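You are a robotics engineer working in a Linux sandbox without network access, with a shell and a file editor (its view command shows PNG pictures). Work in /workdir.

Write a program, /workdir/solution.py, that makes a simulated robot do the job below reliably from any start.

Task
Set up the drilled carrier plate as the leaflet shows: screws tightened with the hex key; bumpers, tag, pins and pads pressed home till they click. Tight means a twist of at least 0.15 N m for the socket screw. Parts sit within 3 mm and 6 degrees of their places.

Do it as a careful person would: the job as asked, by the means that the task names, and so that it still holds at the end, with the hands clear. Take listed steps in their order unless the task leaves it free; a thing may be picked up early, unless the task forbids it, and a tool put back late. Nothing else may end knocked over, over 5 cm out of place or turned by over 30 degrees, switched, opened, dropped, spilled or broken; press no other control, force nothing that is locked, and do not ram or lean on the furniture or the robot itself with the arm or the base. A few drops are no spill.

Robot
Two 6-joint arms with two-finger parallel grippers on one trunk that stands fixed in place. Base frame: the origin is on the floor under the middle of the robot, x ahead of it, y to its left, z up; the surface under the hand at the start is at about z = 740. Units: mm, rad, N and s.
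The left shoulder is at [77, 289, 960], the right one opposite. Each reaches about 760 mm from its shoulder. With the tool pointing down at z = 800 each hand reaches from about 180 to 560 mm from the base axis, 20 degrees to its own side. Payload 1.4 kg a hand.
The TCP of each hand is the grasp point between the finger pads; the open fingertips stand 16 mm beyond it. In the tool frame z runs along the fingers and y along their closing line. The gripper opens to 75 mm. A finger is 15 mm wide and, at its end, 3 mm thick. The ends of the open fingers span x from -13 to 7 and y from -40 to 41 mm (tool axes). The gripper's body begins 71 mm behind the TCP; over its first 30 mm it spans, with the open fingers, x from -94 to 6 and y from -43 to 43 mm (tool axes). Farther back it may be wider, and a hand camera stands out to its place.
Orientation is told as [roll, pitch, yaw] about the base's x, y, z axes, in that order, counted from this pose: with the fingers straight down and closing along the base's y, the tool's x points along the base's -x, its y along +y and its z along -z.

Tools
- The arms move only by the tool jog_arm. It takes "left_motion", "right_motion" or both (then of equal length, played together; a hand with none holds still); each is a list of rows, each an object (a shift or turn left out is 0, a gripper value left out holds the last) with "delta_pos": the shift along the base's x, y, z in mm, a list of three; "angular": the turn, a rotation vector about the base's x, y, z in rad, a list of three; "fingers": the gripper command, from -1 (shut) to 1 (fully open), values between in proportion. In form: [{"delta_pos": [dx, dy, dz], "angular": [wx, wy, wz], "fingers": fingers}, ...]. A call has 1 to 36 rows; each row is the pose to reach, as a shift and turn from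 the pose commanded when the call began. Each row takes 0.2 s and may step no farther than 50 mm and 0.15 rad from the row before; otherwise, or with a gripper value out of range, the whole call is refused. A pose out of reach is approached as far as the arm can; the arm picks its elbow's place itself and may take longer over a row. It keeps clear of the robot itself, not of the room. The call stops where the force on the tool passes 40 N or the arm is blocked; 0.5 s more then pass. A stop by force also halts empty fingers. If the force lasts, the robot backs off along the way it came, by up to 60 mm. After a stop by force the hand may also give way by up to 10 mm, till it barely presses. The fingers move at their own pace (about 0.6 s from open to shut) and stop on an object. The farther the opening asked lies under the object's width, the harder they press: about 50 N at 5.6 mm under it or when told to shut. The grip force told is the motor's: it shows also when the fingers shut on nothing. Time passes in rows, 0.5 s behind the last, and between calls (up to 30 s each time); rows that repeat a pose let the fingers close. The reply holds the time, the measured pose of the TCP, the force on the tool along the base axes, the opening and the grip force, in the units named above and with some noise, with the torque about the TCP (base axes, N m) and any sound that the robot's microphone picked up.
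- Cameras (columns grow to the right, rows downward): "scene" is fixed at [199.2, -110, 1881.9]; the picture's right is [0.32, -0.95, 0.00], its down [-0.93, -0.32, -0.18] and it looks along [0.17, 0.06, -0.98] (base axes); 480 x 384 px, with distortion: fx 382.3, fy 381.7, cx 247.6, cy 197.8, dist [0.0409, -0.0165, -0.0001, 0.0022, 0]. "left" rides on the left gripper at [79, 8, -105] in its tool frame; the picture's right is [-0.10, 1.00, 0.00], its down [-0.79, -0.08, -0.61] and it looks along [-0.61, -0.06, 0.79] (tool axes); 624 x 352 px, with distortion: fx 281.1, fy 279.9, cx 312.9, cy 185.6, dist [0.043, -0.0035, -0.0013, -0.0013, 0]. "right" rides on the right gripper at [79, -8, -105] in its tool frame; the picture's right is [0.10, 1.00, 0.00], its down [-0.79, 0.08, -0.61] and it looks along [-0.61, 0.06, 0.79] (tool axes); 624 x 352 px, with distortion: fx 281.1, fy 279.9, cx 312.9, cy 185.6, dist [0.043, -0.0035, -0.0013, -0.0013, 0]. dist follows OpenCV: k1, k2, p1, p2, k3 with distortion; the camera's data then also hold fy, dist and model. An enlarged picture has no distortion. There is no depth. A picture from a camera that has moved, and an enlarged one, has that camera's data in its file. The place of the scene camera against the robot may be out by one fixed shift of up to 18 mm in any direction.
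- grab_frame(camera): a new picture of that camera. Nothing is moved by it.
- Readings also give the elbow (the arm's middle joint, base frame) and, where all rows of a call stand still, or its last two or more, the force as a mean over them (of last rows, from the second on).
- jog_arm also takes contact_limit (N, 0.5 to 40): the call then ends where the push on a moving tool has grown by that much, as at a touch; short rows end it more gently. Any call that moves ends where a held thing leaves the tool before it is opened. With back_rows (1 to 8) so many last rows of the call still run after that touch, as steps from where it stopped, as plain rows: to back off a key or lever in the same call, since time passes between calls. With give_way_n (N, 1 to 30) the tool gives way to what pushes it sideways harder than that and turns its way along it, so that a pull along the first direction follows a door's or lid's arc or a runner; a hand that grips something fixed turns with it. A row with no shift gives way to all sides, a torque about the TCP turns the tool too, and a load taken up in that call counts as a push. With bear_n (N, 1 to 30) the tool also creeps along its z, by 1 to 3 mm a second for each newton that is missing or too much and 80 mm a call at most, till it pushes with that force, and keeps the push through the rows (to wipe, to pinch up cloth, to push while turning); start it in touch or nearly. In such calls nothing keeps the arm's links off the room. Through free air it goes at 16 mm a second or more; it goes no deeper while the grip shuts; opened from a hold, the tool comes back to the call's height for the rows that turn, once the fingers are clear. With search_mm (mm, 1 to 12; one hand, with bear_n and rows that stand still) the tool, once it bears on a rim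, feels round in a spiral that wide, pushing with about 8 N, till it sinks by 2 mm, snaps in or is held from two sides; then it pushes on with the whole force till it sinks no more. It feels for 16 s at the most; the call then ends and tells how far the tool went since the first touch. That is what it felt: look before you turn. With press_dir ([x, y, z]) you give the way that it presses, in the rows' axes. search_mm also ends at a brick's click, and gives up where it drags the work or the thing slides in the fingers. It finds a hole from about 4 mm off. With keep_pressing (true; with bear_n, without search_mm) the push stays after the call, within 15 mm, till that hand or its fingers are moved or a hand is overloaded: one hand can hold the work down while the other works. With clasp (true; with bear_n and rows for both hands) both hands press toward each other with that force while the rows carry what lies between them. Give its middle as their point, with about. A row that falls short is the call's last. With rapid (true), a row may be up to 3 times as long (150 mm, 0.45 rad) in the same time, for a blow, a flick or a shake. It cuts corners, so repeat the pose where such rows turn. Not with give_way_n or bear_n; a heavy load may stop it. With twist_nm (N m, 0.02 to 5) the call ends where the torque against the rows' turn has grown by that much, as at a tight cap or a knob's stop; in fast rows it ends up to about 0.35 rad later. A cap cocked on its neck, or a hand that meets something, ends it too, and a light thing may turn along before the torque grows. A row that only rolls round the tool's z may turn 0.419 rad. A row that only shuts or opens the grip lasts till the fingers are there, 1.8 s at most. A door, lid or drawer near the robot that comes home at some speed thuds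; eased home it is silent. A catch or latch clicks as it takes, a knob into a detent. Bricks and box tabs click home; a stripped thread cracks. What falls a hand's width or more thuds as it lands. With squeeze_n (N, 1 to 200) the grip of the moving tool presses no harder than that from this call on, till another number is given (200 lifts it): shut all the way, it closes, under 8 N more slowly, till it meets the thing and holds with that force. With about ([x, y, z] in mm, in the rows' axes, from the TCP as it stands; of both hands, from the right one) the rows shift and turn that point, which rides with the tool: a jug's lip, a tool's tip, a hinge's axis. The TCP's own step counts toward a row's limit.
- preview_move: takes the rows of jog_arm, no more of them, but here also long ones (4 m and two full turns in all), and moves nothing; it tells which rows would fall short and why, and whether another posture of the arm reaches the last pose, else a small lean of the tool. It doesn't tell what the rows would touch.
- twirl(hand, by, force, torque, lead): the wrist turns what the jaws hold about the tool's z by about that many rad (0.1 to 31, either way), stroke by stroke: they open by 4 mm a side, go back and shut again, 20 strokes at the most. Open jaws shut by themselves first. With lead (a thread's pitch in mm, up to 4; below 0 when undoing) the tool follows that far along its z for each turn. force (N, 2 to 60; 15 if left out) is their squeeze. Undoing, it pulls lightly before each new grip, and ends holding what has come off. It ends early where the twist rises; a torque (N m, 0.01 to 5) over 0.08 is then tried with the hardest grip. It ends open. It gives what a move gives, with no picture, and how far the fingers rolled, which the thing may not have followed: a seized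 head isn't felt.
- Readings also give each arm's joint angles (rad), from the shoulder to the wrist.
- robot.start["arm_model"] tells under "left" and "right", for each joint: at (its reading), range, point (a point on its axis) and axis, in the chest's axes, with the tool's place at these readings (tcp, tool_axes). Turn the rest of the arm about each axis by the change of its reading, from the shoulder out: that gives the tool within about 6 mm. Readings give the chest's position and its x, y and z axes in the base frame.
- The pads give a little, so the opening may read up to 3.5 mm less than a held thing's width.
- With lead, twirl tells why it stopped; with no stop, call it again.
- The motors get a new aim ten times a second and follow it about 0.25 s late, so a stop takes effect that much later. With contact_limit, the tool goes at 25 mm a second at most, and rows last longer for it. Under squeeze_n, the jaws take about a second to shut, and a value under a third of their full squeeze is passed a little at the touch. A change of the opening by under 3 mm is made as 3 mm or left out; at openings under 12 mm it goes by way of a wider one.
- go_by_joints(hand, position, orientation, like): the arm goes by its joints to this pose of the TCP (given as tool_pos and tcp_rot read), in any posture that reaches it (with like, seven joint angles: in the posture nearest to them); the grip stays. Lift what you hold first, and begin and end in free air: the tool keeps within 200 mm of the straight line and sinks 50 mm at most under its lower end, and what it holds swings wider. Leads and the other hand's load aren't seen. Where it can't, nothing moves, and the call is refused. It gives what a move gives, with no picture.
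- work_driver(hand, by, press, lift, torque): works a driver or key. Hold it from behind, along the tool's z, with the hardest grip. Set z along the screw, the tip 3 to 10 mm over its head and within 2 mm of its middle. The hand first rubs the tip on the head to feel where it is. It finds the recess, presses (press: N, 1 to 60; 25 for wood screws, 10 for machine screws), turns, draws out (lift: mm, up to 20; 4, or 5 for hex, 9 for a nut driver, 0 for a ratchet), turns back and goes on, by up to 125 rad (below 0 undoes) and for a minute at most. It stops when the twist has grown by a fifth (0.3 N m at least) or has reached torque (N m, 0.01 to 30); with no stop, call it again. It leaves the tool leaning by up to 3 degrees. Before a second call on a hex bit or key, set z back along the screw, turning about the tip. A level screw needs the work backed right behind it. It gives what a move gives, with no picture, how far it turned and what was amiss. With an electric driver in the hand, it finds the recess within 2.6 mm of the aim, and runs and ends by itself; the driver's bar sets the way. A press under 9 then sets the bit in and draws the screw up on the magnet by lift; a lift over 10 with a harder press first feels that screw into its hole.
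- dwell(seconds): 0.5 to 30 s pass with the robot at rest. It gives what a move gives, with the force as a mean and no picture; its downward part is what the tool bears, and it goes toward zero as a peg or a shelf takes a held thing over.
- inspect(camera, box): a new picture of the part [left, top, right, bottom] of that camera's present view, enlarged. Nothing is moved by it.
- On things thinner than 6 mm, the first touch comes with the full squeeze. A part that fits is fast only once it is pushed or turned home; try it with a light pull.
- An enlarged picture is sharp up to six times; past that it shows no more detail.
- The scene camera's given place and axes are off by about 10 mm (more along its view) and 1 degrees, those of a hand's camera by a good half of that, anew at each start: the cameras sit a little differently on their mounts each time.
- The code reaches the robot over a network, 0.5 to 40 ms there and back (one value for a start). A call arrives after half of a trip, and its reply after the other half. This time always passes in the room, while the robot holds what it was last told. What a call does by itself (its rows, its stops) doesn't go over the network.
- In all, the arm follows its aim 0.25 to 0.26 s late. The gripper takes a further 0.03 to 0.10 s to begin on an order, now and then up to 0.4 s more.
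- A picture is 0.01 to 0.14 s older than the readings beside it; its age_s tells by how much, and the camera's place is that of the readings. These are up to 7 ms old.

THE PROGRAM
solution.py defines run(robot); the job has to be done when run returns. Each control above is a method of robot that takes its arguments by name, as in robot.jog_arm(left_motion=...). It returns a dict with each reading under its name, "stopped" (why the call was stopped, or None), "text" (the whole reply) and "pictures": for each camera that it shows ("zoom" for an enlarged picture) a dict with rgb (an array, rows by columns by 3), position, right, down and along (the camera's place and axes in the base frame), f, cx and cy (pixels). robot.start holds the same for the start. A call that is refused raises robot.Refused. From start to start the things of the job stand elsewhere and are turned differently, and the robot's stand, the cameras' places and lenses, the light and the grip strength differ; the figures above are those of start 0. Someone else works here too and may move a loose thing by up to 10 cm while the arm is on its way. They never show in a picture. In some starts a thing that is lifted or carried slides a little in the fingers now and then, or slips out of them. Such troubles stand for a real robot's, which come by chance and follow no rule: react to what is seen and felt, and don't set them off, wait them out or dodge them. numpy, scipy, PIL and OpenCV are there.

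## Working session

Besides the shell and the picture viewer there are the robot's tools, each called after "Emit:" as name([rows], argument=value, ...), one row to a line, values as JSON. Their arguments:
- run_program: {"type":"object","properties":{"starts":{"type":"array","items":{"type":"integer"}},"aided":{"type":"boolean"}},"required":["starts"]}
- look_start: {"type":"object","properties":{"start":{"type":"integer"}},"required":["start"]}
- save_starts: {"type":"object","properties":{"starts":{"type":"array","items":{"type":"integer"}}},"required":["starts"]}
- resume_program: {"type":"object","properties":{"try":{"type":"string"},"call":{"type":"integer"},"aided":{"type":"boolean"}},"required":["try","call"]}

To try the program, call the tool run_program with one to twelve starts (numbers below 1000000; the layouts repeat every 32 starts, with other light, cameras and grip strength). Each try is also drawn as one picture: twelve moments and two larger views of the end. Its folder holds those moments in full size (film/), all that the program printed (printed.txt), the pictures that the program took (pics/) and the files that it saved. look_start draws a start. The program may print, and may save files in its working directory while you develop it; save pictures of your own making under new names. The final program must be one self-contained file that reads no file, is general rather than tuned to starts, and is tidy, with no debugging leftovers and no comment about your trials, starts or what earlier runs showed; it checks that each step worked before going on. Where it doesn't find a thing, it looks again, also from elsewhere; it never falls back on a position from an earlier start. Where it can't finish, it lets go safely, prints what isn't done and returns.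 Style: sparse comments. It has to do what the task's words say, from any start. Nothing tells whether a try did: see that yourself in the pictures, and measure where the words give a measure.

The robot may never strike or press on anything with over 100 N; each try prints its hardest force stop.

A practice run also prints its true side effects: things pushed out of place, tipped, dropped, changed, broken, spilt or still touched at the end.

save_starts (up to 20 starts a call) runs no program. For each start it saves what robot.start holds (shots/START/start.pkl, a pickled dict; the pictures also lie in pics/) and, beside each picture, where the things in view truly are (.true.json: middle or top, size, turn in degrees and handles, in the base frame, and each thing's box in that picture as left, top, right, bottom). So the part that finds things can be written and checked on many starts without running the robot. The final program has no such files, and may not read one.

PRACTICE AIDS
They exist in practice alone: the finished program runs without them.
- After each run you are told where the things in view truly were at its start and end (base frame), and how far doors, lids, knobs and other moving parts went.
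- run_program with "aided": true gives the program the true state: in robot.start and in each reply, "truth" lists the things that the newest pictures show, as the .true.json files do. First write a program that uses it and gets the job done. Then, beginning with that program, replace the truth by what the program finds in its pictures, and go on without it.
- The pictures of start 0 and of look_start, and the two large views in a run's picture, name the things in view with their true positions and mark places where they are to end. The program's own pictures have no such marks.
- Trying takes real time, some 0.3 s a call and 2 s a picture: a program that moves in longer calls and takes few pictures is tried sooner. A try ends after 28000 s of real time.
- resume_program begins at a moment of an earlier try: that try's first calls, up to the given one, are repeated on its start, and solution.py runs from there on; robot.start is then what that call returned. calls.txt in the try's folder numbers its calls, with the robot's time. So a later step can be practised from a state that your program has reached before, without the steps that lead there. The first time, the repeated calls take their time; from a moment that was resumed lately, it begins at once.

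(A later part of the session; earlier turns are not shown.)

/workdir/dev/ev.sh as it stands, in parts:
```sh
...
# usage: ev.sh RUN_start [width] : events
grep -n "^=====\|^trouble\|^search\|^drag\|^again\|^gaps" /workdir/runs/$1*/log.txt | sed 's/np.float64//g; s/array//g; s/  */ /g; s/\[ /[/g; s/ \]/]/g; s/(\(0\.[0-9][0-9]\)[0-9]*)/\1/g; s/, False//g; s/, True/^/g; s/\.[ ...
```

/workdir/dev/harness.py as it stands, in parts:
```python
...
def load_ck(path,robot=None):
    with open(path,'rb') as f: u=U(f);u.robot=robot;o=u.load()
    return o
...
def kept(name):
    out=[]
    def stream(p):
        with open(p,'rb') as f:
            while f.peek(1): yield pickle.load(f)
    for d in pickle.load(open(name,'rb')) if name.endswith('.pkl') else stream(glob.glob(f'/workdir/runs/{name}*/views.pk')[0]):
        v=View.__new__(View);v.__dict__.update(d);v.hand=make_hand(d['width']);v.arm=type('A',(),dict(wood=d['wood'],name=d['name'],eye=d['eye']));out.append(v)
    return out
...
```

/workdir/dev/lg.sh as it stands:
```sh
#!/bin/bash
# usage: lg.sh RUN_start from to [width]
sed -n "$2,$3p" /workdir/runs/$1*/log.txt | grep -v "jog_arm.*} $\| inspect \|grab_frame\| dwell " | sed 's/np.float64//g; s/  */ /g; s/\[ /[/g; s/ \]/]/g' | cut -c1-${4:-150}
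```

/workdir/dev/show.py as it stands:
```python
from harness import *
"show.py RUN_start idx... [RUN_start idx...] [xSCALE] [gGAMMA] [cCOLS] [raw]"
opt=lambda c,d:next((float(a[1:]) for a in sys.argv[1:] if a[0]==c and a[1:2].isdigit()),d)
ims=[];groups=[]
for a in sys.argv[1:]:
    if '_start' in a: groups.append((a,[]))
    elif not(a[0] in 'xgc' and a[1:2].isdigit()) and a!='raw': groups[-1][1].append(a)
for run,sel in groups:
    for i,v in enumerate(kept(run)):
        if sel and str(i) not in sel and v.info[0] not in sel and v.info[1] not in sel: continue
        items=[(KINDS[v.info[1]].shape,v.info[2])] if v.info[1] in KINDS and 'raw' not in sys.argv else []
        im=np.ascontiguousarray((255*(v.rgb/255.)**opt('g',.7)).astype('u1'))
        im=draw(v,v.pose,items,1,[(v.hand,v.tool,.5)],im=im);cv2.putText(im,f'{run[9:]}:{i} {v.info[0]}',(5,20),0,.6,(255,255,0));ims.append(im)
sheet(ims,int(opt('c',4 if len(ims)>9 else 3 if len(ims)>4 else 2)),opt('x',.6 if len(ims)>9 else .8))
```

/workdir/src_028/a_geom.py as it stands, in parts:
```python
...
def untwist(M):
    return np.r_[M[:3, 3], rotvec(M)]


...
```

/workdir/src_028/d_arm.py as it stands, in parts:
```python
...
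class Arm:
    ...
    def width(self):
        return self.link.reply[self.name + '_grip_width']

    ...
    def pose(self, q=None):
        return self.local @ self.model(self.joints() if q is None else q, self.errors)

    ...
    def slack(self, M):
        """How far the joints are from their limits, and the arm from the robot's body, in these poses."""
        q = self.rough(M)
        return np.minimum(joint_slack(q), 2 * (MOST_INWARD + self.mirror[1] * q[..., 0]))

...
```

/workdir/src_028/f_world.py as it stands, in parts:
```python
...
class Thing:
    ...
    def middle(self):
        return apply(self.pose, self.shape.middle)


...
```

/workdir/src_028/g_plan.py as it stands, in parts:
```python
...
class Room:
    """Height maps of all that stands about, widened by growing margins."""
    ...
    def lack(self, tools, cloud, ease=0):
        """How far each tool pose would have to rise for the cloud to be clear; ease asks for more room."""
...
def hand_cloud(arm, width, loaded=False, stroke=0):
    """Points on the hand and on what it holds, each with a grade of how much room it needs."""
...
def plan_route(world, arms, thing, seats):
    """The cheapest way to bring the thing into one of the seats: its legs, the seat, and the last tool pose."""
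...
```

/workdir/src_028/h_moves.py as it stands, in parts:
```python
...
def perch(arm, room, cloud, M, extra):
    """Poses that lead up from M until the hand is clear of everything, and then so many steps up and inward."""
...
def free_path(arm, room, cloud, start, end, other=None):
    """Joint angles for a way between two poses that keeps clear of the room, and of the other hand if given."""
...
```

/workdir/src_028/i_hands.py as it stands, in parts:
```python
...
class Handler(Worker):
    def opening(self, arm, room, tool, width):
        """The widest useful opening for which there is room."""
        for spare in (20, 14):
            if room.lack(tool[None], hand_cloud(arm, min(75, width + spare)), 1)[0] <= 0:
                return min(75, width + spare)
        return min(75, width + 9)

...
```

View /workdir/v/a.png

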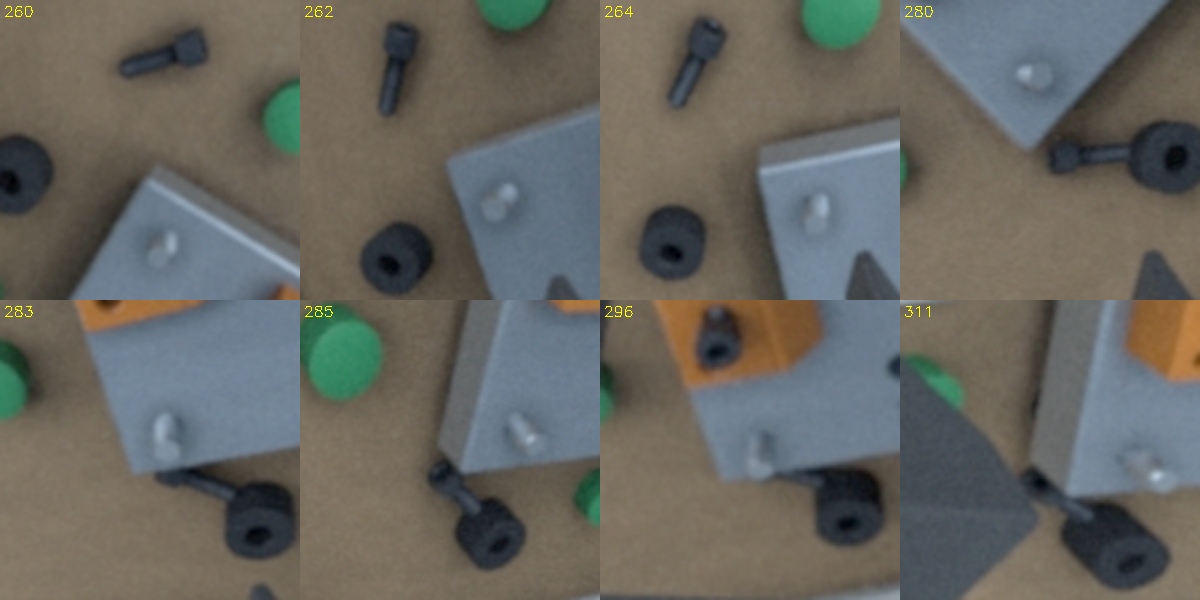

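```bash
cd /workdir/dev; bash lg.sh 028_start111 360 398 250; bash lg.sh 028_start111 2015 2140 130; ls ../runs/028_start111/pics | wc -l
```

```text
===== left screw [('left', False, 7.8, 22), ('right', True, 13, 42)] lean 50.0 12.54 t 338.5
[v41 examine]
examine screw 0.55 0.69 97 [2.79 -0.8 -0.01] [10.27 55.93]
[v42 examine]
examine screw 0.53 0.69 98 [0.43 -0.48 -0.28] [10.33 55.92]
miss [-0.12 -1.24 -1.03 0.15 0.06 -0.05]
closed 0.0 7.8 41.2 [1.98 4.78 5.12 -1.33 0.02 0.5]
held up 4.53
[v43 examine]
examine screw 0.09 -0.9 97 [-1.02 0.44 0.1] [10.2 55.94]
trouble the screw is not where it was
doubtful []
search [347.9 338.82 750.] [] [('black post', array([367.33, 253.02, 775.96]), (0.6659304398458911)), ('thin pin', array([442.21, 390.34, 791.41]), (0.6238081005648419)), ('screw', array([356.13, 334.4 , 745.81]), (0.7639073654828823))]
trouble no screw can be brought to its place
trouble no screw can be brought to its place
===== corner 1 bumper [('right', False, 28, 30), ('left', False, 28, 0)] lean 0.0 4.09 t 1468.3
[v317 examine]
examine bumper 0.82 0.92 114 [-0.2 0.46 2.48] [-0.13 0.11]
[v318 examine]
examine bumper 0.78 0.92 114 [0.01 -1.44 -0.52] [-0.05 0.14]
miss [-0.03 0.55 -0.65 -0.03 0.2 -0.08]
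closed 24.4 28 22.9 [1.18 -0.39 0.31 -0. 0.28 0.13]
held bumper 0.75 66 [-2.36 0. -0.04 -0.07 0.56 0.01]
[v319 held]
held bumper 0.71 70 [-0.13 -0.01 0.2 -0.05 -0.04 0.01]
[v320 held]
[v321 examine]
examine bumper 0.32 0.8 112 [-5.96 -1.32 -1.37] [-0. -0.1]
[v322 examine]
examine bumper 0.28 0.92 113 [1.54 -0.1 0.26] [0. 0.02]
miss [0.17 -0.02 -0.47 0.03 0.16 -0.05]
closed 24.4 28 24.5 [-1.26 -2.37 -1.9 0.51 -0.16 0.11]
slid 0.14 66 0.15 64
held bumper 0.14 66 [0.22 -0.17 -0.44 -0.02 2.12 0.03]
[v323 held]
slid 0.17 67 0.17 66
held bumper 0.17 67 [1.06 -0.08 -1.08 -0.02 5.37 0.01]
[v324 held]
===== corner 1 bumper [] lean 0.16 0.66 t 1509.7
slid 0.13 64 0.19 67
held bumper 0.13 64 [-0.57 -0.03 -0.4 -0. 0.28 0.01]
[v325 held]
plate 0.72 172 [1.9 -5.1 1.25 -0.23 -0.54 -0.27]
[v326 wide]
slid 0.13 65 0.18 66
held bumper 0.13 65 [-0.33 -0.01 -0.28 -0. -0. 0.01]
[v327 held]
plate 0.77 93 [0.64 2.62 -0.17 -0.1 -0.14 0.07]
[v328 wide]
hover [-0.93 -1.06 15.17] [0. 0. 0.]
settled [-0.22 -0.7 16.12]
touch [-0.17 -0.16 11.4]
push 2 [-0.24 -0.11 10.96] [0.25 0.11] F [0.5 -0.8 3.1] 24.4
push 4 [0.41 -0.01 11.] [0.01 0.09] F [2.6 0. 6.6] 24.4
push 7 [0.2 -0.04 10.7] [-0. 0.12] F [1.3 -0.5 8.8] 24.4
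slid 0.13 65 0.18 66
held bumper 0.13 65 [-0.19 -0.02 -0.16 -0. 0.03 0.01]
[v329 held]
plate 0.79 83 [0.34 0.61 -0.61 -0.07 -0.07 -0.01]
[v330 wide]
seen -0.35 -0.44 11.28
push 11 [-0.75 -0.41 10.71] [0.23 0.] F [-0.9 0.8 11.4] 24.4
push 16 [-0.02 0.11 10.35] [-0.07 0.08] F [1.8 -1.1 17.2] 24.4
push 0 [-0.32 -0.46 12.29] [-0.04 0.26] F [2.2 -0.4 0.5] 24.4
slid 0.12 66 0.15 65
held bumper 0.12 66 [-0.12 -0.02 -0.13 -0.01 0.13 0.01]
[v331 held]
plate 0.78 103 [-0.38 -0.41 0.78 -0.06 -0.01 0.08]
[v332 wide]
hover [-0.31 3.19 15.03] [-0.05 2. 0.]
settled [0.6 1.94 19.19]
touch [-1.42 1.57 10.94]
push 2 [-1.01 1.35 10.98] [0.32 0.22] F [1.1 0.4 3.3] 24.4
push 4 [-0.99 1.33 10.94] [0.26 -0.12] F [2.4 0.9 5.2] 24.4
push 7 [-0.97 1.66 10.56] [0.37 -0.25] F [0.1 -0.2 8.9] 24.4
slid 0.14 65 0.16 64
held bumper 0.14 65 [-0.26 -0.01 -0.28 0. 0.1 0.01]
[v333 held]
plate 0.79 83 [-0.13 -0.06 -0.86 -0.05 -0.03 -0.13]
[v334 wide]
seen -1.26 1.75 11.19
push 11 [-1.31 1.49 10.76] [0.31 -0.36] F [-0.3 0.6 11.4] 24.4
push 16 [-0.62 1.64 10.52] [0.32 -0.41] F [0.2 0.2 16.3] 24.4
push 0 [-0.2 0.23 13.64] [0.03 0.03] F [-0.3 0.5 0.3] 24.4
1042
```

```bash
cd /workdir/dev; export OMP_NUM_THREADS=1 OPENBLAS_NUM_THREADS=1; python show.py 028_start111 41 42 43 319 320 321 323 325 326 c3 x0.65
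```

```text
(no output)
```

View /workdir/v/a.png

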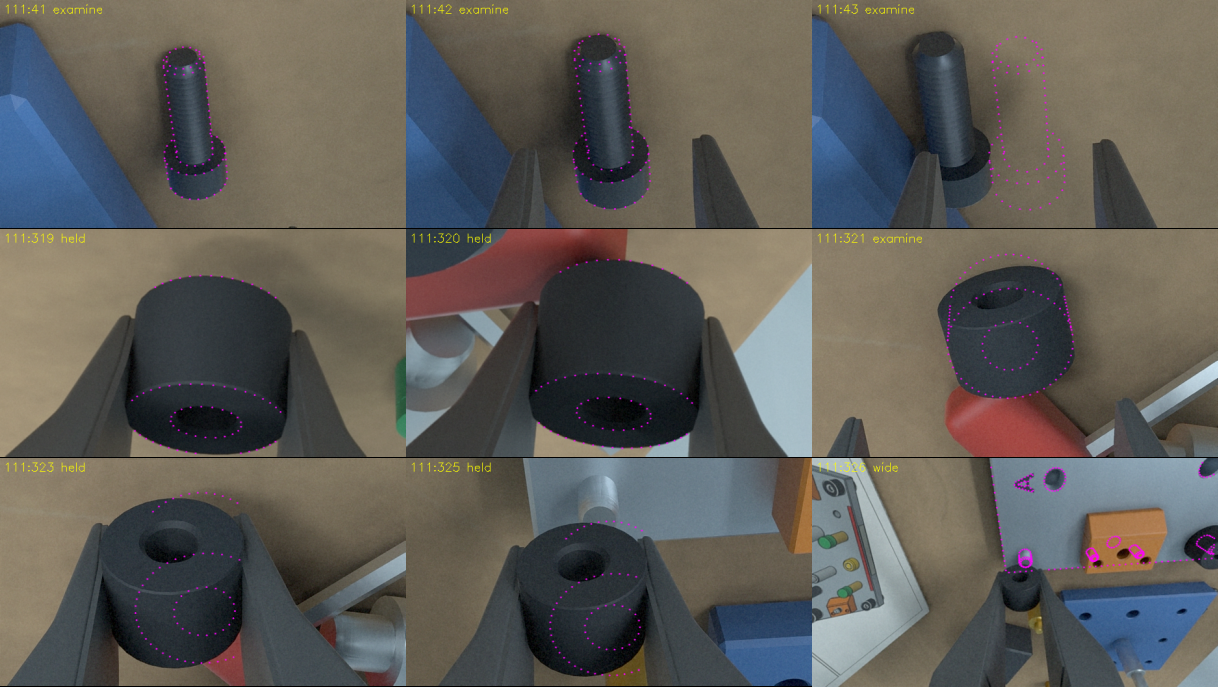

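```bash
cd /workdir/dev; bash lg.sh 028_start103 2234 2404 330 | grep -v "^\[v"; echo; bash lg.sh 028_start97 1925 2011 330
```

```text
===== thin thin pin [('left', False, 20, 0)] lean 0.0 0.19 t 1765.0
examine thin pin 0.04 -0.86 195 [-1.6 3.85 -0.36] [0.08 -0.26]
trouble the thin pin is not where it was
doubtful [('black post', array([603., 298., 750.]), (0.81), 0.23), ('black post', array([652., 411., 750.]), (0.83), 0.27), ('black post', array([604., 297., 750.]), (0.92), 0.22), ('black post', array([647., 434., 750.]), (0.85), 0.24), ('black post', array([607., 299., 750.]), (0.95), 0.24), ('black post', array([606., 299., 7
search [483.1 392.01 770.] [] [('gold post', array([350. , 313.95, 765.99]), (0.6672878381180897)), ('thick pin', array([488.65, 541.38, 751.97]), (0.7476064102488315)), ('black post', array([606.79, 298.61, 750.]), (0.9489909821366935)), ('thin pin', array([355.03, 375.76, 750.]), (0.8750250361390312))]
doubtful []
doubtful [('black post', array([614., 300., 750.]), (0.92), 0.32), ('black post', array([646., 434., 750.]), (0.88), 0.21), ('black post', array([610., 301., 750.]), (0.89), 0.25), ('black post', array([651., 413., 750.]), (0.83), 0.22), ('black post', array([646., 434., 750.]), (0.88), 0.24)]
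doubtful [('black post', array([614., 300., 750.]), (0.94), 0.34), ('black post', array([610., 300., 750.]), (0.93), 0.24), ('black post', array([651., 413., 750.]), (0.89), 0.28), ('black post', array([651., 411., 750.]), (0.91), 0.27), ('black post', array([652., 411., 750.]), (0.89), 0.22), ('black post', array([614., 300., 7
===== thin thin pin [('left', False, 20, 0)] lean 0.0 0.19 t 1868.2
examine thin pin 0.21 0.46 194 [0.46 -0.12 -0.11] [0.06 -0.28]
trouble the thin pin is not where it was
doubtful [('thin pin', array([419., 416., 804.]), (0.75), 0.24), ('thin pin', array([419., 416., 791.]), (0.76), 0.34)]
search [418.01 416.48 770.] ['thin pin'] [('gold post', array([350. , 313.95, 765.99]), (0.6672878381180897)), ('gold post', array([345.85, 533.78, 766.]), (0.5592958110877029)), ('thick pin', array([488.65, 541.38, 751.97]), (0.7476064102488315))]
doubtful [('thin pin', array([419., 416., 804.]), (0.75), 0.24), ('thin pin', array([419., 416., 791.]), (0.76), 0.34), ('thin pin', array([499., -89., 756.]), (0.22), 0.27), ('thin pin', array([500., -92., 750.]), (0.22), 0.29)]
doubtful [('black post', array([609., 300., 750.]), (0.75), 0.26), ('black post', array([609., 299., 750.]), (0.79), 0.28), ('black post', array([637., 438., 761.]), (0.73), 0.25), ('black post', array([653., 409., 750.]), (0.72), 0.21), ('black post', array([653., 411., 750.]), (0.64), 0.23), ('black post', array([613., 299., 7
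doubtful [('black post', array([646., 438., 750.]), (0.79), 0.23), ('black post', array([652., 408., 750.]), (0.63), 0.2), ('black post', array([648., 432., 750.]), (0.79), 0.27), ('black post', array([649., 416., 750.]), (0.77), 0.24), ('black post', array([652., 408., 750.]), (0.76), 0.2), ('thin pin', array([419., 416., 793.]
doubtful []
doubtful [('black post', array([649., 415., 750.]), (0.88), 0.24), ('black post', array([649., 415., 750.]), (0.86), 0.24), ('black post', array([649., 416., 750.]), (0.99), 0.24), ('black post', array([649., 416., 750.]), (0.9), 0.24)]
doubtful [('black post', array([648., 430., 750.]), (0.89), 0.28), ('black post', array([647., 432., 750.]), (0.9), 0.28), ('black post', array([651., 416., 750.]), (0.89), 0.23), ('black post', array([647., 434., 750.]), (0.86), 0.25), ('black post', array([647., 434., 750.]), (0.85), 0.21)]
trouble no thin pin can be brought to its place

[v243 seated]
seated 0.58 109 0.91 [0.34 0.39 -0.05 -0.23 -0.34 -0.]
CK seat call 947 t 1651.8 cpu 137
===== rough thin pin [('left', False, 20, 0)] lean 0 100.13 t 1651.8
[v244 examine]
examine thin pin 0.51 0.17 194 [0.27 2.3 0.04] [0.02 -0.37]
[v245 examine]
examine thin pin 0.53 -0.05 192 [-0.05 0.07 -0.24] [0.14 -0.33]
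miss [0.08 0.26 0.66 -0.21 0.13 -0.01]
closed 18.7 19.97 57.2 [0.01 -0.35 -0.71 0.26 -0.07 0.01]
slid 0.4 138 0.4 138
held thin pin 0.4 138 [-0.71 0.06 -0.76 0.04 -0.03 -0.]
[v246 held]
slid 0.44 138 0.44 138
held thin pin 0.44 138 [0.02 0.08 0.09 -0.06 0.18 -0.]
[v247 held]
doubtful []
search [360.17 0.01 750.] ['hex key', 'thin pin', 'gold post'] [('pad', array([365.94, -144.28, 746.69]), (0.9566722603337354))]
doubtful [('hex key', array([549., -83., 775.]), (0.66), 0.23)]
doubtful []
doubtful [('thin pin', array([426., -239., 750.]), (0.28), 0.29)]
trouble no thin pin can be brought to its place
```

```bash
cd /workdir/dev; export OMP_NUM_THREADS=1 OPENBLAS_NUM_THREADS=1; sed -n 2234,2292p ../runs/028_start103/log.txt | grep "^\[v"; python - <<'E'
from harness import *
for i,v in enumerate(kept('028_start103')):
    if v.info[1]=='thin pin': print(i,v.info[0])
E
ls ../runs/028_start103/pics | sort -n | tail -1
```

```text
[v299 examine]
[v300 examine]
299 examine
300 examine
1309_left.png
```

View /workdir/runs/028_start103/film.png

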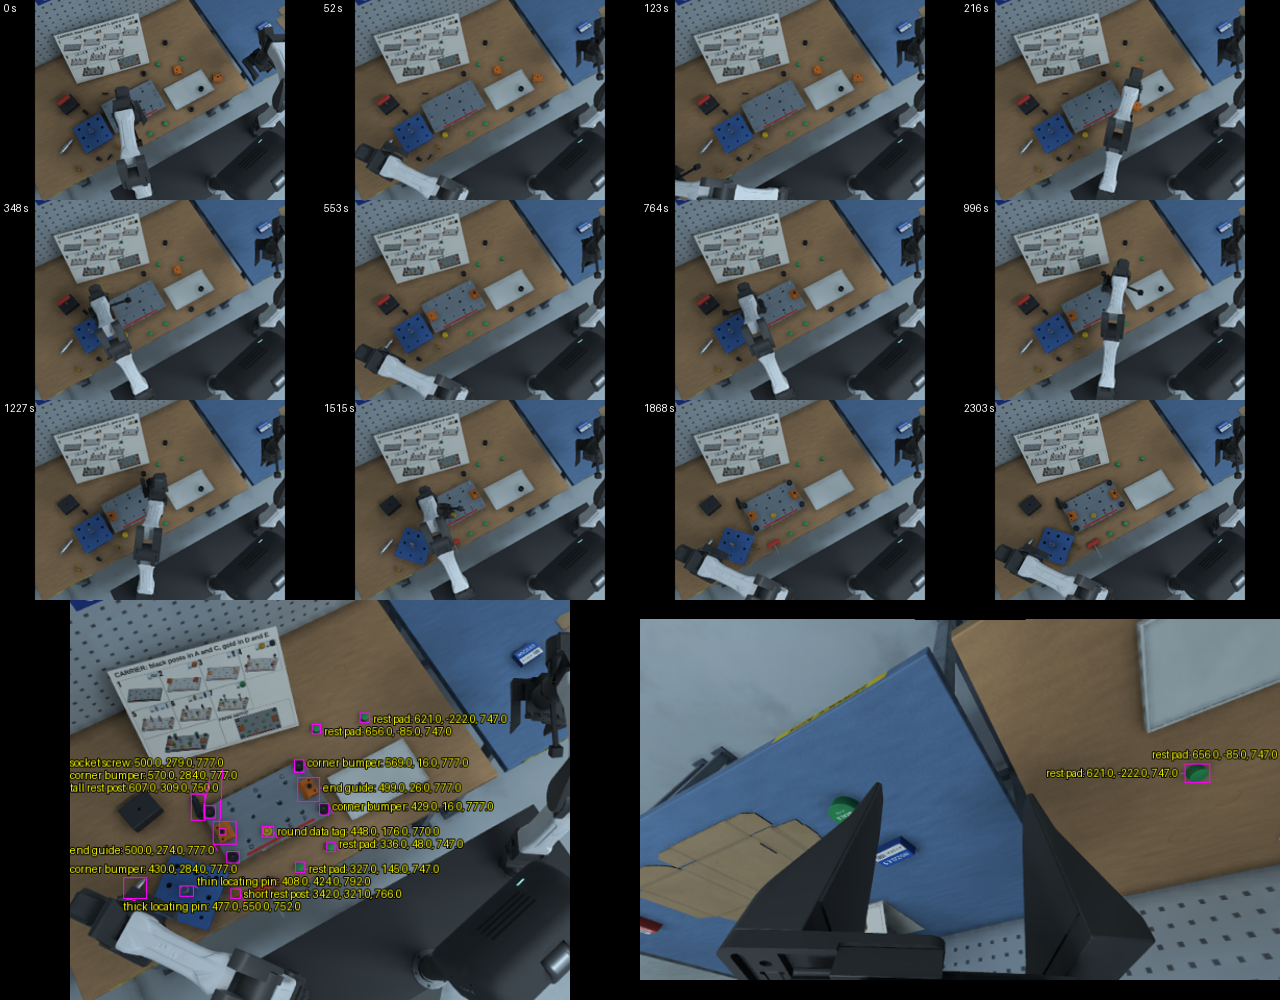

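```bash
cd /workdir/dev; sed -n 1588,1765p ../runs/028_start103/log.txt | grep -v "^\[v\|^held\|^tip\|^plate\|^slid\| inspect \|grab_frame" | sed 's/np.float64//g; s/  */ /g' | cut -c1-130 | (head -24; echo ...; tail -32); grep -n "knock\|side" ../runs/028_start103/printed.txt | head
```

```text
trouble the hex key does not find the hole in its block
761 dwell 1356.3 w2.0 c105 {'seconds': 0.7} stops so far: 1
762 jog_arm 1360.5 w6.8 c105 {'left_motion': 18} 
763 jog_arm 1365.5 w7.7 c105 {'right_motion': 21} 
765 jog_arm 1368.3 w4.6 c105 {'right_motion': 10} 
767 jog_arm 1373.9 w8.9 c105 {'right_motion': 24} 
===== the key block hex key [] lean 49.13 3.67 t 1373.9
769 jog_arm 1380.9 w10.7 c106 {'right_motion': 27} 
770 jog_arm 1385.2 w7.4 c107 {'left_motion': 18} 
775 jog_arm 1387.3 w3.0 c107 {'left_motion': 4} 
776 jog_arm 1389.2 w3.1 c107 {'left_motion': 7} 
hover [-2.2 -6.69 41.8 ] [-0.43 -7.99 0. ]
777 jog_arm 1391.0 w3.1 c107 {'left_motion': 6} 
touch [-5.88 -6.91 41.94]
778 jog_arm 1394.2 w5.6 c107 {'left_motion': 13} 
wiggled [-7.39 -5.59 42.22]
peck 0 [-0.43 -7.99 0. ] [-13.09 -6.21 36.55] slide [-6.27 0.34 -4. ]
781 jog_arm 1398.6 w7.3 c108 {'left_motion': 18} 
hover [ 2.93 -3.04 36.1 ] [ 2.4 -1.92 0. ]
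782 jog_arm 1400.1 w2.6 c108 {'left_motion': 5} 
touch [ 1.26 -1.82 35.76]
783 jog_arm 1403.3 w6.2 c108 {'left_motion': 13} 
wiggled [11.01 -0.85 18.11]
peck 1 [0. 0. 0.] [22.43 -1.01 26.21] slide [ 5.52 -0.32 4. ]
...
```

```bash
cd /workdir/dev; sed -n 1620,1768p ../runs/028_start103/log.txt | grep -v "^\[v\|^slid\| inspect \|grab_frame" | sed 's/np.float64//g; s/  */ /g' | cut -c1-120 | tail -42
```

```text
plate 0.77 298 [ 0.98 1.3 0.11 -0.06 -0.07 0.37]
peck 5 [0. 0. 0.] [ 6.27 -0.77 13.76] slide [ 5.41 -0.31 4. ]
806 jog_arm 1442.2 w7.3 c110 {'left_motion': 16} 
hover [-11.34 -1.95 39.33] [-9.6 -2.13 0. ]
807 jog_arm 1443.9 w2.7 c110 {'left_motion': 6} 
touch [-14.42 -2.21 39.65]
808 jog_arm 1446.7 w5.0 c110 {'left_motion': 11} 
wiggled [-16.11 -0.49 39.71]
held hex key 0.79 86 [-1.24 0. 6.84 0. 0.03 0.05]
tip 0.48 42 0.16 [-0.45 0.68 0. ]
plate 0.82 161 [ 3.37 0.38 -0.25 -0.06 -0.31 0.06]
peck 6 [0. 0. 0.] [-20.53 -0.49 35. ] slide [-1.68 0.07 -1.08]
811 jog_arm 1450.9 w6.7 c110 {'left_motion': 16} 
hover [-7.41 -0.05 36.26] [-7.2 -1.74 0. ]
812 jog_arm 1452.6 w3.0 c110 {'left_motion': 6} 
touch [-9.36 -0.45 35.09]
813 jog_arm 1455.8 w5.2 c110 {'left_motion': 13} 
wiggled [-8.59 -0.23 35.37]
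held hex key 0.87 86 [-0.46 -0. -1.06 0. -0. -0. ]
tip 0.41 42 0.09 [0.67 0.62 0. ]
plate 0.74 193 [ 0.03 -0.32 -0. -0.02 -0.07 0.09]
peck 7 [0. 0. 0.] [-10.37 -0.44 35. ] slide [-2.05 0.09 -1.36]
816 jog_arm 1459.8 w6.4 c111 {'left_motion': 16} 
hover [-4.71 -0.97 34.38] [-4.8 -1.56 0. ]
817 jog_arm 1461.3 w2.5 c111 {'left_motion': 5} 
touch [-6.37 -1.13 34.92]
818 jog_arm 1464.3 w5.4 c111 {'left_motion': 12} 
wiggled [ 3.66 0.19 20.84]
819 jog_arm 1467.5 w6.0 c111 {'left_motion': 13} 
lowered [2.19 0.46 3.36]
820 jog_arm 1468.2 w1.3 c111 {'left_motion': 1, 'squeeze_n': 200} 
821 jog_arm 1470.3 w3.0 c111 {'left_motion': 7} 
examine hex key 0.52 0.53 241 [-0.91 0.17 1.17] [ 2.64 -0.47]
CK screws call 822 t 1470.3 cpu 111
===== tag tag [('left', False, 28, 0)] lean 0.0 0.98 t 1470.3
823 jog_arm 1474.4 w12.4 c111 {'left_motion': 15} heard: thud, thud | stops so far: 1
examine tag 0.93 0.39 18 [-2.49 -2.27 -0.1 ] [-0. -0.]
825 jog_arm 1476.9 w5.8 c111 {'left_motion': 9} 
examine tag 0.12 0.39 165 [ 0.76 -1.15 -0.01] [-0. 0.]
trouble the tag is not where it was
827 dwell 1478.2 w2.1 c112 {'seconds': 0.7} stops so far: 1
828 jog_arm 1479.2 w1.1 c112 {'left_motion': 1, 'squeeze_n': 200} 
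```

```bash
cd /workdir/dev; grep -n "def load_ck" -A22 harness.py; grep -n "def checkpoint" -A16 harness.py; ls ck | grep 103 | head -20; sed -n 1750,1764p ../runs/028_start103/log.txt | grep "^\[v"
```

```text
32:def load_ck(path,robot=None):
33-    with open(path,'rb') as f: u=U(f);u.robot=robot;o=u.load()
34-    return o
35-def restore(robot):
36-    spy=Spy(robot)
37-    if robot.start['t']==0: return None,spy
38-    c=min(glob.glob(f'/workdir/dev/ck/{startno()}_*.pkl'),key=lambda p:(round(abs(float(p.split('_')[-1][:-4])-robot.start['t']),1),-os.path.getmtime(p)))
39-    job,spy.n=load_ck(c,spy);[a.__dict__.setdefault(k,np.zeros(6)) for a in job.arms for k in ('drift','side')];print('resumed',os.path.basename(c),'at',robot.start['t']);job.link.reply=robot.start if 'left_tool_pos' in robot.start else job.link.reply
40-    return job,spy
41-def keep(views,name):
42-    pickle.dump([{k:v for k,v in w.__dict__.items() if k not in('arm','hand','tones')}|dict(name=w.arm.name,eye=w.arm.eye,wood=w.arm.wood,width=2*w.hand.hulls[0][0,1]) for w in views],open(name,'wb'))
43-def kept(name):
44-    out=[]
45-    def stream(p):
46-        with open(p,'rb') as f:
47-            while f.peek(1): yield pickle.load(f)
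48-    for d in pickle.load(open(name,'rb')) if name.endswith('.pkl') else stream(glob.glob(f'/workdir/runs/{name}*/views.pk')[0]):
49-        v=View.__new__(View);v.__dict__.update(d);v.hand=make_hand(d['width']);v.arm=type('A',(),dict(wood=d['wood'],name=d['name'],eye=d['eye']));out.append(v)
50-    return out
51-def check_world(W,n):
52-    G=inv(gauge(W.plate));msg=[]
53-    for t in truth(n):
54-        k=TRUE[t['name']];c=[(norm(apply(G,x.middle())-t['centre']),i,x) for i,x in enumerate(W.all(k))]
27:def checkpoint(job,tag=''):
28-    spy=job.link.robot;os.makedirs('/workdir/dev/ck',exist_ok=True)
29-    job.link.reply={k:v for k,v in job.link.reply.items() if k not in('pictures','truth')}
30-    with open(f"/workdir/dev/ck/{startno()}_{job.link.reply['t']:.1f}.pkl",'wb') as f: P(f).dump((job,spy.n))
31-    print(f"CK {tag} call {spy.n} t {job.link.reply['t']:.1f} cpu {time.process_time():.0f}",file=spy.log,flush=True)
32-def load_ck(path,robot=None):
33-    with open(path,'rb') as f: u=U(f);u.robot=robot;o=u.load()
34-    return o
35-def restore(robot):
36-    spy=Spy(robot)
37-    if robot.start['t']==0: return None,spy
38-    c=min(glob.glob(f'/workdir/dev/ck/{startno()}_*.pkl'),key=lambda p:(round(abs(float(p.split('_')[-1][:-4])-robot.start['t']),1),-os.path.getmtime(p)))
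39-    job,spy.n=load_ck(c,spy);[a.__dict__.setdefault(k,np.zeros(6)) for a in job.arms for k in ('drift','side')];print('resumed',os.path.basename(c),'at',robot.start['t']);job.link.reply=robot.start if 'left_tool_pos' in robot.start else job.link.reply
40-    return job,spy
41-def keep(views,name):
42-    pickle.dump([{k:v for k,v in w.__dict__.items() if k not in('arm','hand','tones')}|dict(name=w.arm.name,eye=w.arm.eye,wood=w.arm.wood,width=2*w.hand.hulls[0][0,1]) for w in views],open(name,'wb'))
43-def kept(name):
103_1470.3.pkl
103_1526.6.pkl
103_1560.1.pkl
103_1613.6.pkl
103_1658.8.pkl
103_172.3.pkl
103_1765.0.pkl
103_358.1.pkl
103_425.0.pkl
103_481.3.pkl
103_620.8.pkl
106_1035.9.pkl
75_1030.9.pkl
[v243 examine]
[v244 examine]
[v245 examine]
```

```bash
cd /workdir/dev; export OMP_NUM_THREADS=1 OPENBLAS_NUM_THREADS=1; cat > t100.py <<'E'
from harness import *
np.set_printoptions(precision=1,suppress=True)
job,n=load_ck('ck/103_1470.3.pkl')
a=job.arms[0];W=job.world
print('local',untwist(a.local),'pose',a.pose()[:3,3],'goal',a.pose(a.goal)[:3,3],'cmd',a.pose(a.command)[:3,3],'drift',a.drift*1000,a.width())
for t in W.things:
    if t.middle()[1]>240: print(t.kind.name,t.middle())
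tag=W.all(TAG)[0]
_,legs,seat,tool=plan_route(W,job.arms,tag,[job.steps[2][0]])
leg=legs[0]
op=job.opening(a,Room(W,tag),leg.take,leg.width)
way=perch(a,Room(W),hand_cloud(a,op),leg.take,0)
print('take',leg.take[:3,3],way[-1][:3,3])
a.local=np.eye(4)
print('pose',a.pose()[:3,3])
cloud=hand_cloud(a,75,True);room=Room(W)
path=free_path(a,room,cloud,a.pose(a.goal),way[-1])
for q in path: print(a.pose(q)[:3,3],room.lack(a.pose(q)[None],cloud,3),a.slack(a.pose(q)).round(2))
E
python t100.py; python show.py 028_start103 242 243 244 245 c2
```

```text
local [-18.4   0.7  23.8  -0.    0.    0. ] pose [677.4 436.  853.5] goal [675.9 436.8 857.9] cmd [677.2 435.6 862.6] drift [ 0.5 -4.4  3.5 -0.4 -0.4 -0.4] 75.0
rack [482.8 392.3 750.2]
hex key [683.1 439.3 795.2]
tag [388.7 254.5 750.1]
gold post [350. 314. 766.]
gold post [345.8 533.8 766. ]
black post [594.4 376.9 776. ]
black post [340.2 421.3 776. ]
screw [507.2 269.  777.9]
thick pin [488.6 541.4 752. ]
end guide [507.1 264.  777. ]
thin pin [483.1 392.  793. ]
key block [687.9 439.8 759.6]
take [388.7 254.5 769.6] [388.7 254.5 799.6]
pose [672.2 428.7 852.2]
[670.6 429.4 866.6] [13.4] 0.7
[670.6 429.4 876.6] [3.4] 0.68
[670.6 429.4 886.6] [-6.6] 0.66
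[662.8 427.7 896.6] [-16.6] 0.7
[654.9 426.1 906.6] [-31.9] 0.74
[372.9 256.7 819.6] [-2.6] 0.73
[380.8 255.6 809.6] [-15.6] 0.75
[388.7 254.5 799.6] [-10.9] 0.76
```

View /workdir/v/a.png

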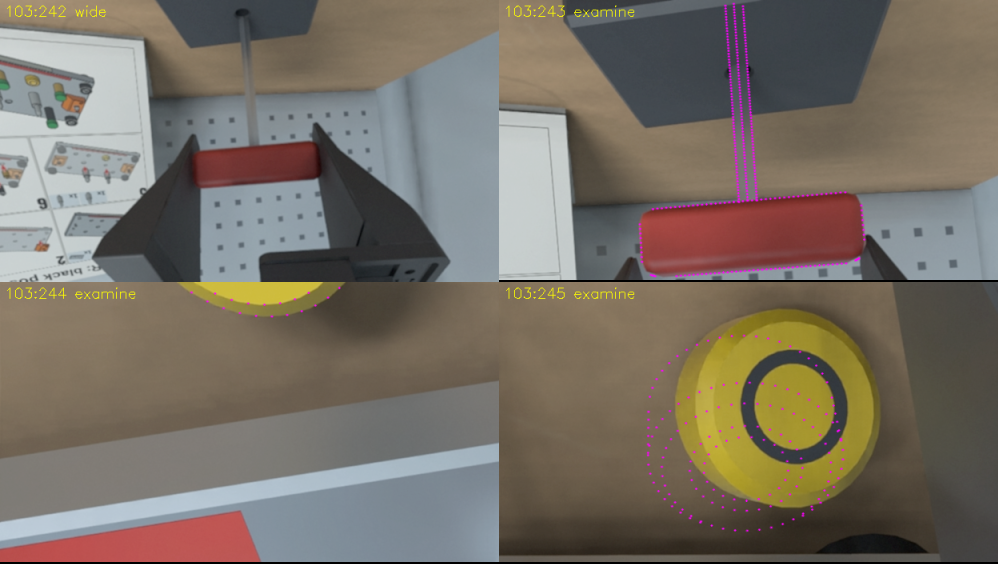

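```bash
cd /workdir/runs; for f in 02[0-9]_*/log.txt; do grep -H "out of reach\|meet the robot" $f | sed 's/log.txt//' | cut -c1-230 | head -3; done | head -30; echo; grep -B22 -m1 "meet the robot" 028_start105/log.txt | grep "left_tool\|left_tcp\|left_joint\|left_elbow"; sed -n 2022,2030p 028_start105/log.txt | cut -c1-400; echo; grep -c "^closed" 02[5-8]_*/log.txt | awk -F: '{s+=$2} END {print s}'; grep -H "^closed" 02[5-8]_*/log.txt | awk '{d=$2-$3; if (d<-7.01 || d>2.5) print}' | cut -c1-140
```

```text
020_start0/:3 jog_arm 7.4 {'right_motion': 11} right hand out of reach, approached as far as the arm can: row 5 (row 5: joint 4 at its end (1 is at the shoulder); short by 7.0 mm and 0.052 rad)
020_start0/:13 jog_arm 18.2 {'right_motion': 9} right hand out of reach, approached as far as the arm can: row 6 (row 6: joint 4 at its end (1 is at the shoulder); short by 8.0 mm and 0.07 rad)
020_start0/:53 jog_arm 63.0 {'right_motion': 14} right hand out of reach, approached as far as the arm can: row 5 (row 5: joint 4 at its end (1 is at the shoulder); short by 7.0 mm and 0.052 rad)
027_start73/:983 jog_arm 1608.0 w3.8 c135 {'right_motion': 6} right hand out of reach, approached as far as the arm can: row 1 (row 1: the arm would meet the robot's body; short by 4.0 mm and 0.017 rad)
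027_start73/:985 jog_arm 1610.0 w3.8 c135 {'right_motion': 29} right hand out of reach, approached as far as the arm can: row 1 (row 1: the arm would meet the robot's body; short by 14.0 mm and 0.017 rad)
027_start73/:1000 jog_arm 1647.0 w12.2 c139 {'right_motion': 27} right hand out of reach, approached as far as the arm can: row 25 (row 25: the arm would meet the robot's body; short by 9.0 mm and 0.0 rad)
027_start74/:1036 jog_arm 1558.3 w6.9 c124 {'right_motion': 6} right hand out of reach, approached as far as the arm can: row 4 (row 4: the arm would meet the robot's body; short by 4.0 mm and 0.017 rad) | heard: snap
028_start105/:579 jog_arm 1032.1 w2.8 c100 {'left_motion': 5} left hand out of reach, approached as far as the arm can: row 2 (row 2: the arm would meet the robot's body; short by 6.0 mm and 0.017 rad)
028_start105/:603 jog_arm 1068.0 w4.1 c102 {'left_motion': 5} left hand out of reach, approached as far as the arm can: row 3 (row 3: the arm would meet the robot's body; short by 8.0 mm and 0.035 rad)
028_start105/:628 jog_arm 1107.7 w3.2 c104 {'left_motion': 5} left hand out of reach, approached as far as the arm can: row 2 (row 2: the arm would meet the robot's body; short by 8.0 mm and 0.035 rad)
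028_start122/:11 jog_arm 12.6 w1.9 c1 {'left_motion': 8} left hand out of reach, approached as far as the arm can: row 5 (row 5: joint 4 at its end (1 is at the shoulder); short by 12.0 mm and 0.035 rad)

===== E pad [('right', False, 24, 0)] lean 0.0 0.76 t 1617.3
1004 jog_arm 1622.7 w5.5 c139 {'left_motion': 20} 
1005 jog_arm 1627.3 w4.4 c139 {'right_motion': 20} 
1006 inspect None w0.9 c139 {'camera': 'right', 'box': [209, 79, 313, 137]} 
[v250 examine]
examine pad 0.65 0.91 115 [1.76 0.23 0.47] [-0.1  -0.02]
1007 jog_arm 1629.4 w2.6 c139 {'right_motion': 17} right hand out of reach, approached as far as the arm can: row 7 (row 7: the arm would meet the robot's body; short by 14.0 mm and 0.0 rad) | stops so far: 2
trouble the arm fell short
1008 dwell 1630.6 w1.1 c139 {'seconds': 0.7} stops so far: 2

715
027_start65/log.txt:closed 37.2 54.19 54.9 [-1.51  0.97  4.87 -0.62 -0.61 -0.07]
027_start73/log.txt:closed 0.0 28 14.1 [-31.82   1.24  -6.68  -1.39  -8.55   0.84]
027_start73/log.txt:closed 0.0 28 41.6 [-38.91 -11.31  -9.77  -0.86 -11.7    1.23]
027_start73/log.txt:closed 0.0 24 41.8 [22.18 40.6   2.9  -1.72 -8.55  3.05]
027_start73/log.txt:closed 0.0 24 42.0 [26.36 43.31  5.   -2.55 -8.45  3.11]
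027_start73/log.txt:closed 0.0 24 41.7 [24.11 43.32  5.19 -2.34 -8.44  3.53]
027_start73/log.txt:closed 0.0 24 42.0 [24.95 42.84  5.25 -2.34 -8.24  3.42]
027_start73/log.txt:closed 0.0 24 41.8 [25.25 43.1   4.89 -2.36 -8.35  3.16]
027_start73/log.txt:closed 0.0 20 41.2 [-29.51 -38.56  20.48  -3.76  -9.21   1.13]
027_start73/log.txt:closed 0.0 20 41.6 [21.56 40.56  2.07 -1.85 -8.56  3.22]
027_start73/log.txt:closed 0.0 20 42.2 [-29.77 -38.87  21.1   -3.54  -9.27   1.03]
027_start73/log.txt:closed 0.0 20 41.5 [21.01 40.46  2.68 -1.8  -8.41  2.84]
027_start73/log.txt:closed 0.0 20 41.5 [24.13 42.31  4.79 -2.14 -8.32  3.49]
027_start73/log.txt:closed 0.0 20 41.6 [24.4  43.29  6.09 -2.25 -8.17  3.49]
027_start73/log.txt:closed 0.0 20 41.3 [24.89 43.26  5.47 -2.17 -8.15  3.37]
027_start73/log.txt:closed 0.0 20 41.6 [25.49 44.21  5.87 -2.3  -8.34  2.99]
027_start73/log.txt:closed 0.0 20 41.7 [24.47 43.25  5.57 -2.21 -8.4   3.48]
027_start74/log.txt:closed 0.0 7.8 37.3 [ 3.37 -1.27  4.53  0.12  0.41 -0.07]
027_start75/log.txt:closed 0.0 7.8 43.6 [ 0.25  2.49  4.64 -0.73  0.06  0.05]
027_start75/log.txt:closed 0.0 7.8 45.5 [ 2.62 -1.38  4.1   0.18  0.47 -0.18]
027_start85/log.txt:closed 23.0 31.06 58.7 [ 0.32 -0.26 -1.   -0.06 -0.11  0.05]
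028_start111/log.txt:closed 0.0 7.8 41.2 [ 1.98  4.78  5.12 -1.33  0.02  0.5 ]
028_start116/log.txt:closed 4.9 40.02 57.1 [ 1.41  0.47 -0.91  0.04  0.09  0.28]
```

```bash
cd /workdir; grep -n "class Kind" -A22 src/b_shapes.py; grep -n "Kind(" src/b_shapes.py | cut -c1-220; grep -n "^KEY_\|^BLOCK\|^RACK" src/b_shapes.py | cut -c1-200; grep -n "def note\|def __getattr__" -A26 dev/harness.py | head -90
```

```text
284:class Kind:
285-    """A sort of thing. It may be found at the tilts in rests and laid down at those in lies; stub is how deep it can stand in a hole."""
286-
287-    def __init__(self, name, colour, count, shape, rests=(0,), stub=0, round=True, weight=0.1, lies=()):
288-        self.name, self.colour, self.count, self.shape, self.painted = name, colour, count, shape, shape
289-        self.rests, self.stub, self.round, self.weight = np.radians(rests), stub, round, weight
290-        self.lies, self.corners = np.radians(lies or rests), np.vstack(shape.hulls)
291-        self.height = self.corners[:, 2].max()
292-
293-    @functools.cached_property
294-    def cloud(self):
295-        return self.shape.surface(8)
296-
297-
298-RACK_HOLES = [(x, y, r) for x, r in ((-52.3, 4.5), (0, 7), (52.3, 6.8)) for y in (-54.2, 0, 54.2)]
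299-KEY_LENGTH = 102.0
300-LEAFLET = Kind('leaflet', 'pale', 1, Shape().add_block([(x, y, z) for y in (-212, 212) for x, z in ((-90, 0), (90, 0), (48, 258))], 8), round=False)
301-TRAY = Kind('tray', 'pale', 1, Shape().add_block(box(-70.7, 70.7, -120.5, 120.5, 0, 9), 5), round=False)
302-RACK = Kind('rack', 'blue', 1, make_rack(), round=False)
303-BLOCK = Kind('key block', 'black', 1, make_block(), round=False)
304-KEY = Kind('hex key', 'red', 1, add_handle(make_shaft(KEY_LENGTH - 22)), (0, 86), 35, round=False, weight=0.5)
305-KEY.painted, KEY_TIP = add_handle(Shape()), make_shaft(12)
306-GUIDE = Kind('end guide', 'orange', 2, make_guide(), (0, 90, 180), round=False, weight=0.4)
300:LEAFLET = Kind('leaflet', 'pale', 1, Shape().add_block([(x, y, z) for y in (-212, 212) for x, z in ((-90, 0), (90, 0), (48, 258))], 8), round=False)
301:TRAY = Kind('tray', 'pale', 1, Shape().add_block(box(-70.7, 70.7, -120.5, 120.5, 0, 9), 5), round=False)
302:RACK = Kind('rack', 'blue', 1, make_rack(), round=False)
303:BLOCK = Kind('key block', 'black', 1, make_block(), round=False)
304:KEY = Kind('hex key', 'red', 1, add_handle(make_shaft(KEY_LENGTH - 22)), (0, 86), 35, round=False, weight=0.5)
306:GUIDE = Kind('end guide', 'orange', 2, make_guide(), (0, 90, 180), round=False, weight=0.4)
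307:SCREW = Kind('screw', 'black', 2, make_part([(3.2, 0), (3.9, 0.8), (3.9, 25), (6.5, 25), (6.5, 32.6), (6.1, 33)], (33, 3.8, 0.5, 0)),
309:TAG = Kind('tag', 'brass', 1, make_part([(3, 0), (4, 1), (4, 10), (14, 10), (14, 21), (12, 23)], (23, 8, 1, 1), (23, 6, 1, -1)),
311:BUMPER = Kind('bumper', 'black', 4, make_part([(14, 0), (14, 18)], (18, 6.2, 0.5, 0), (17, 5.1, 0.7, 1)), (0, 90))
312:THIN_PIN = Kind('thin pin', 'steel', 1, make_pin(5, 10, 6), (0, 90), 13, weight=1.2)
313:THICK_PIN = Kind('thick pin', 'steel', 1, make_pin(7, 12, 8), (0, 90), 13, weight=1.8)
314:SHORT_POST = Kind('gold post', 'brass', 2, make_post(53), (0, 90), 13, weight=0.8)
315:TALL_POST = Kind('black post', 'black', 2, make_post(73), (0, 90), 13, weight=1.1)
316:PAD = Kind('pad', 'green', 4, make_part([(12, 0), (12, 13.5), (11, 14.5)]), (0, 90))
298:RACK_HOLES = [(x, y, r) for x, r in ((-52.3, 4.5), (0, 7), (52.3, 6.8)) for y in (-54.2, 0, 54.2)]
299:KEY_LENGTH = 102.0
302:RACK = Kind('rack', 'blue', 1, make_rack(), round=False)
303:BLOCK = Kind('key block', 'black', 1, make_block(), round=False)
17:    def __getattr__(s,name):
18-        def f(**a):
19-            if s.t>LIMIT[0]: raise Abort()
20-            t0=time.time();r=getattr(s.robot,name)(**a);s.n+=1;s.t=r.get('t',s.t)
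21-            extra=r['text'] if name not in('jog_arm','inspect','grab_frame') or r.get('stopped') or any(w in r['text'].lower() for w in('click','thud','crack','heard','sound','short')) else ''
22-            extra=' | '.join(l for l in extra.split('\n') if not l.startswith(('left_','right_','chest','t:')) and 'joints allow a turn' not in l)
23-            if r.get('stopped'): print('STOPTEXT',r['text'],file=s.log)
24-            print(s.n,name,r.get('t'),f'w{time.time()-t0:.1f} c{time.process_time():.0f}',{k:(len(v) if 'motion' in k else v) for k,v in a.items()},extra[:400],file=s.log,flush=True);return r
25-        return f
26-def startno(): return int(os.getcwd().split('start')[-1].split('_')[0])
27-def checkpoint(job,tag=''):
28-    spy=job.link.robot;os.makedirs('/workdir/dev/ck',exist_ok=True)
29-    job.link.reply={k:v for k,v in job.link.reply.items() if k not in('pictures','truth')}
30-    with open(f"/workdir/dev/ck/{startno()}_{job.link.reply['t']:.1f}.pkl",'wb') as f: P(f).dump((job,spy.n))
31-    print(f"CK {tag} call {spy.n} t {job.link.reply['t']:.1f} cpu {time.process_time():.0f}",file=spy.log,flush=True)
32-def load_ck(path,robot=None):
33-    with open(path,'rb') as f: u=U(f);u.robot=robot;o=u.load()
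34-    return o
35-def restore(robot):
36-    spy=Spy(robot)
37-    if robot.start['t']==0: return None,spy
38-    c=min(glob.glob(f'/workdir/dev/ck/{startno()}_*.pkl'),key=lambda p:(round(abs(float(p.split('_')[-1][:-4])-robot.start['t']),1),-os.path.getmtime(p)))
39-    job,spy.n=load_ck(c,spy);[a.__dict__.setdefault(k,np.zeros(6)) for a in job.arms for k in ('drift','side')];print('resumed',os.path.basename(c),'at',robot.start['t']);job.link.reply=robot.start if 'left_tool_pos' in robot.start else job.link.reply
40-    return job,spy
41-def keep(views,name):
42-    pickle.dump([{k:v for k,v in w.__dict__.items() if k not in('arm','hand','tones')}|dict(name=w.arm.name,eye=w.arm.eye,wood=w.arm.wood,width=2*w.hand.hulls[0][0,1]) for w in views],open(name,'wb'))
43-def kept(name):
```

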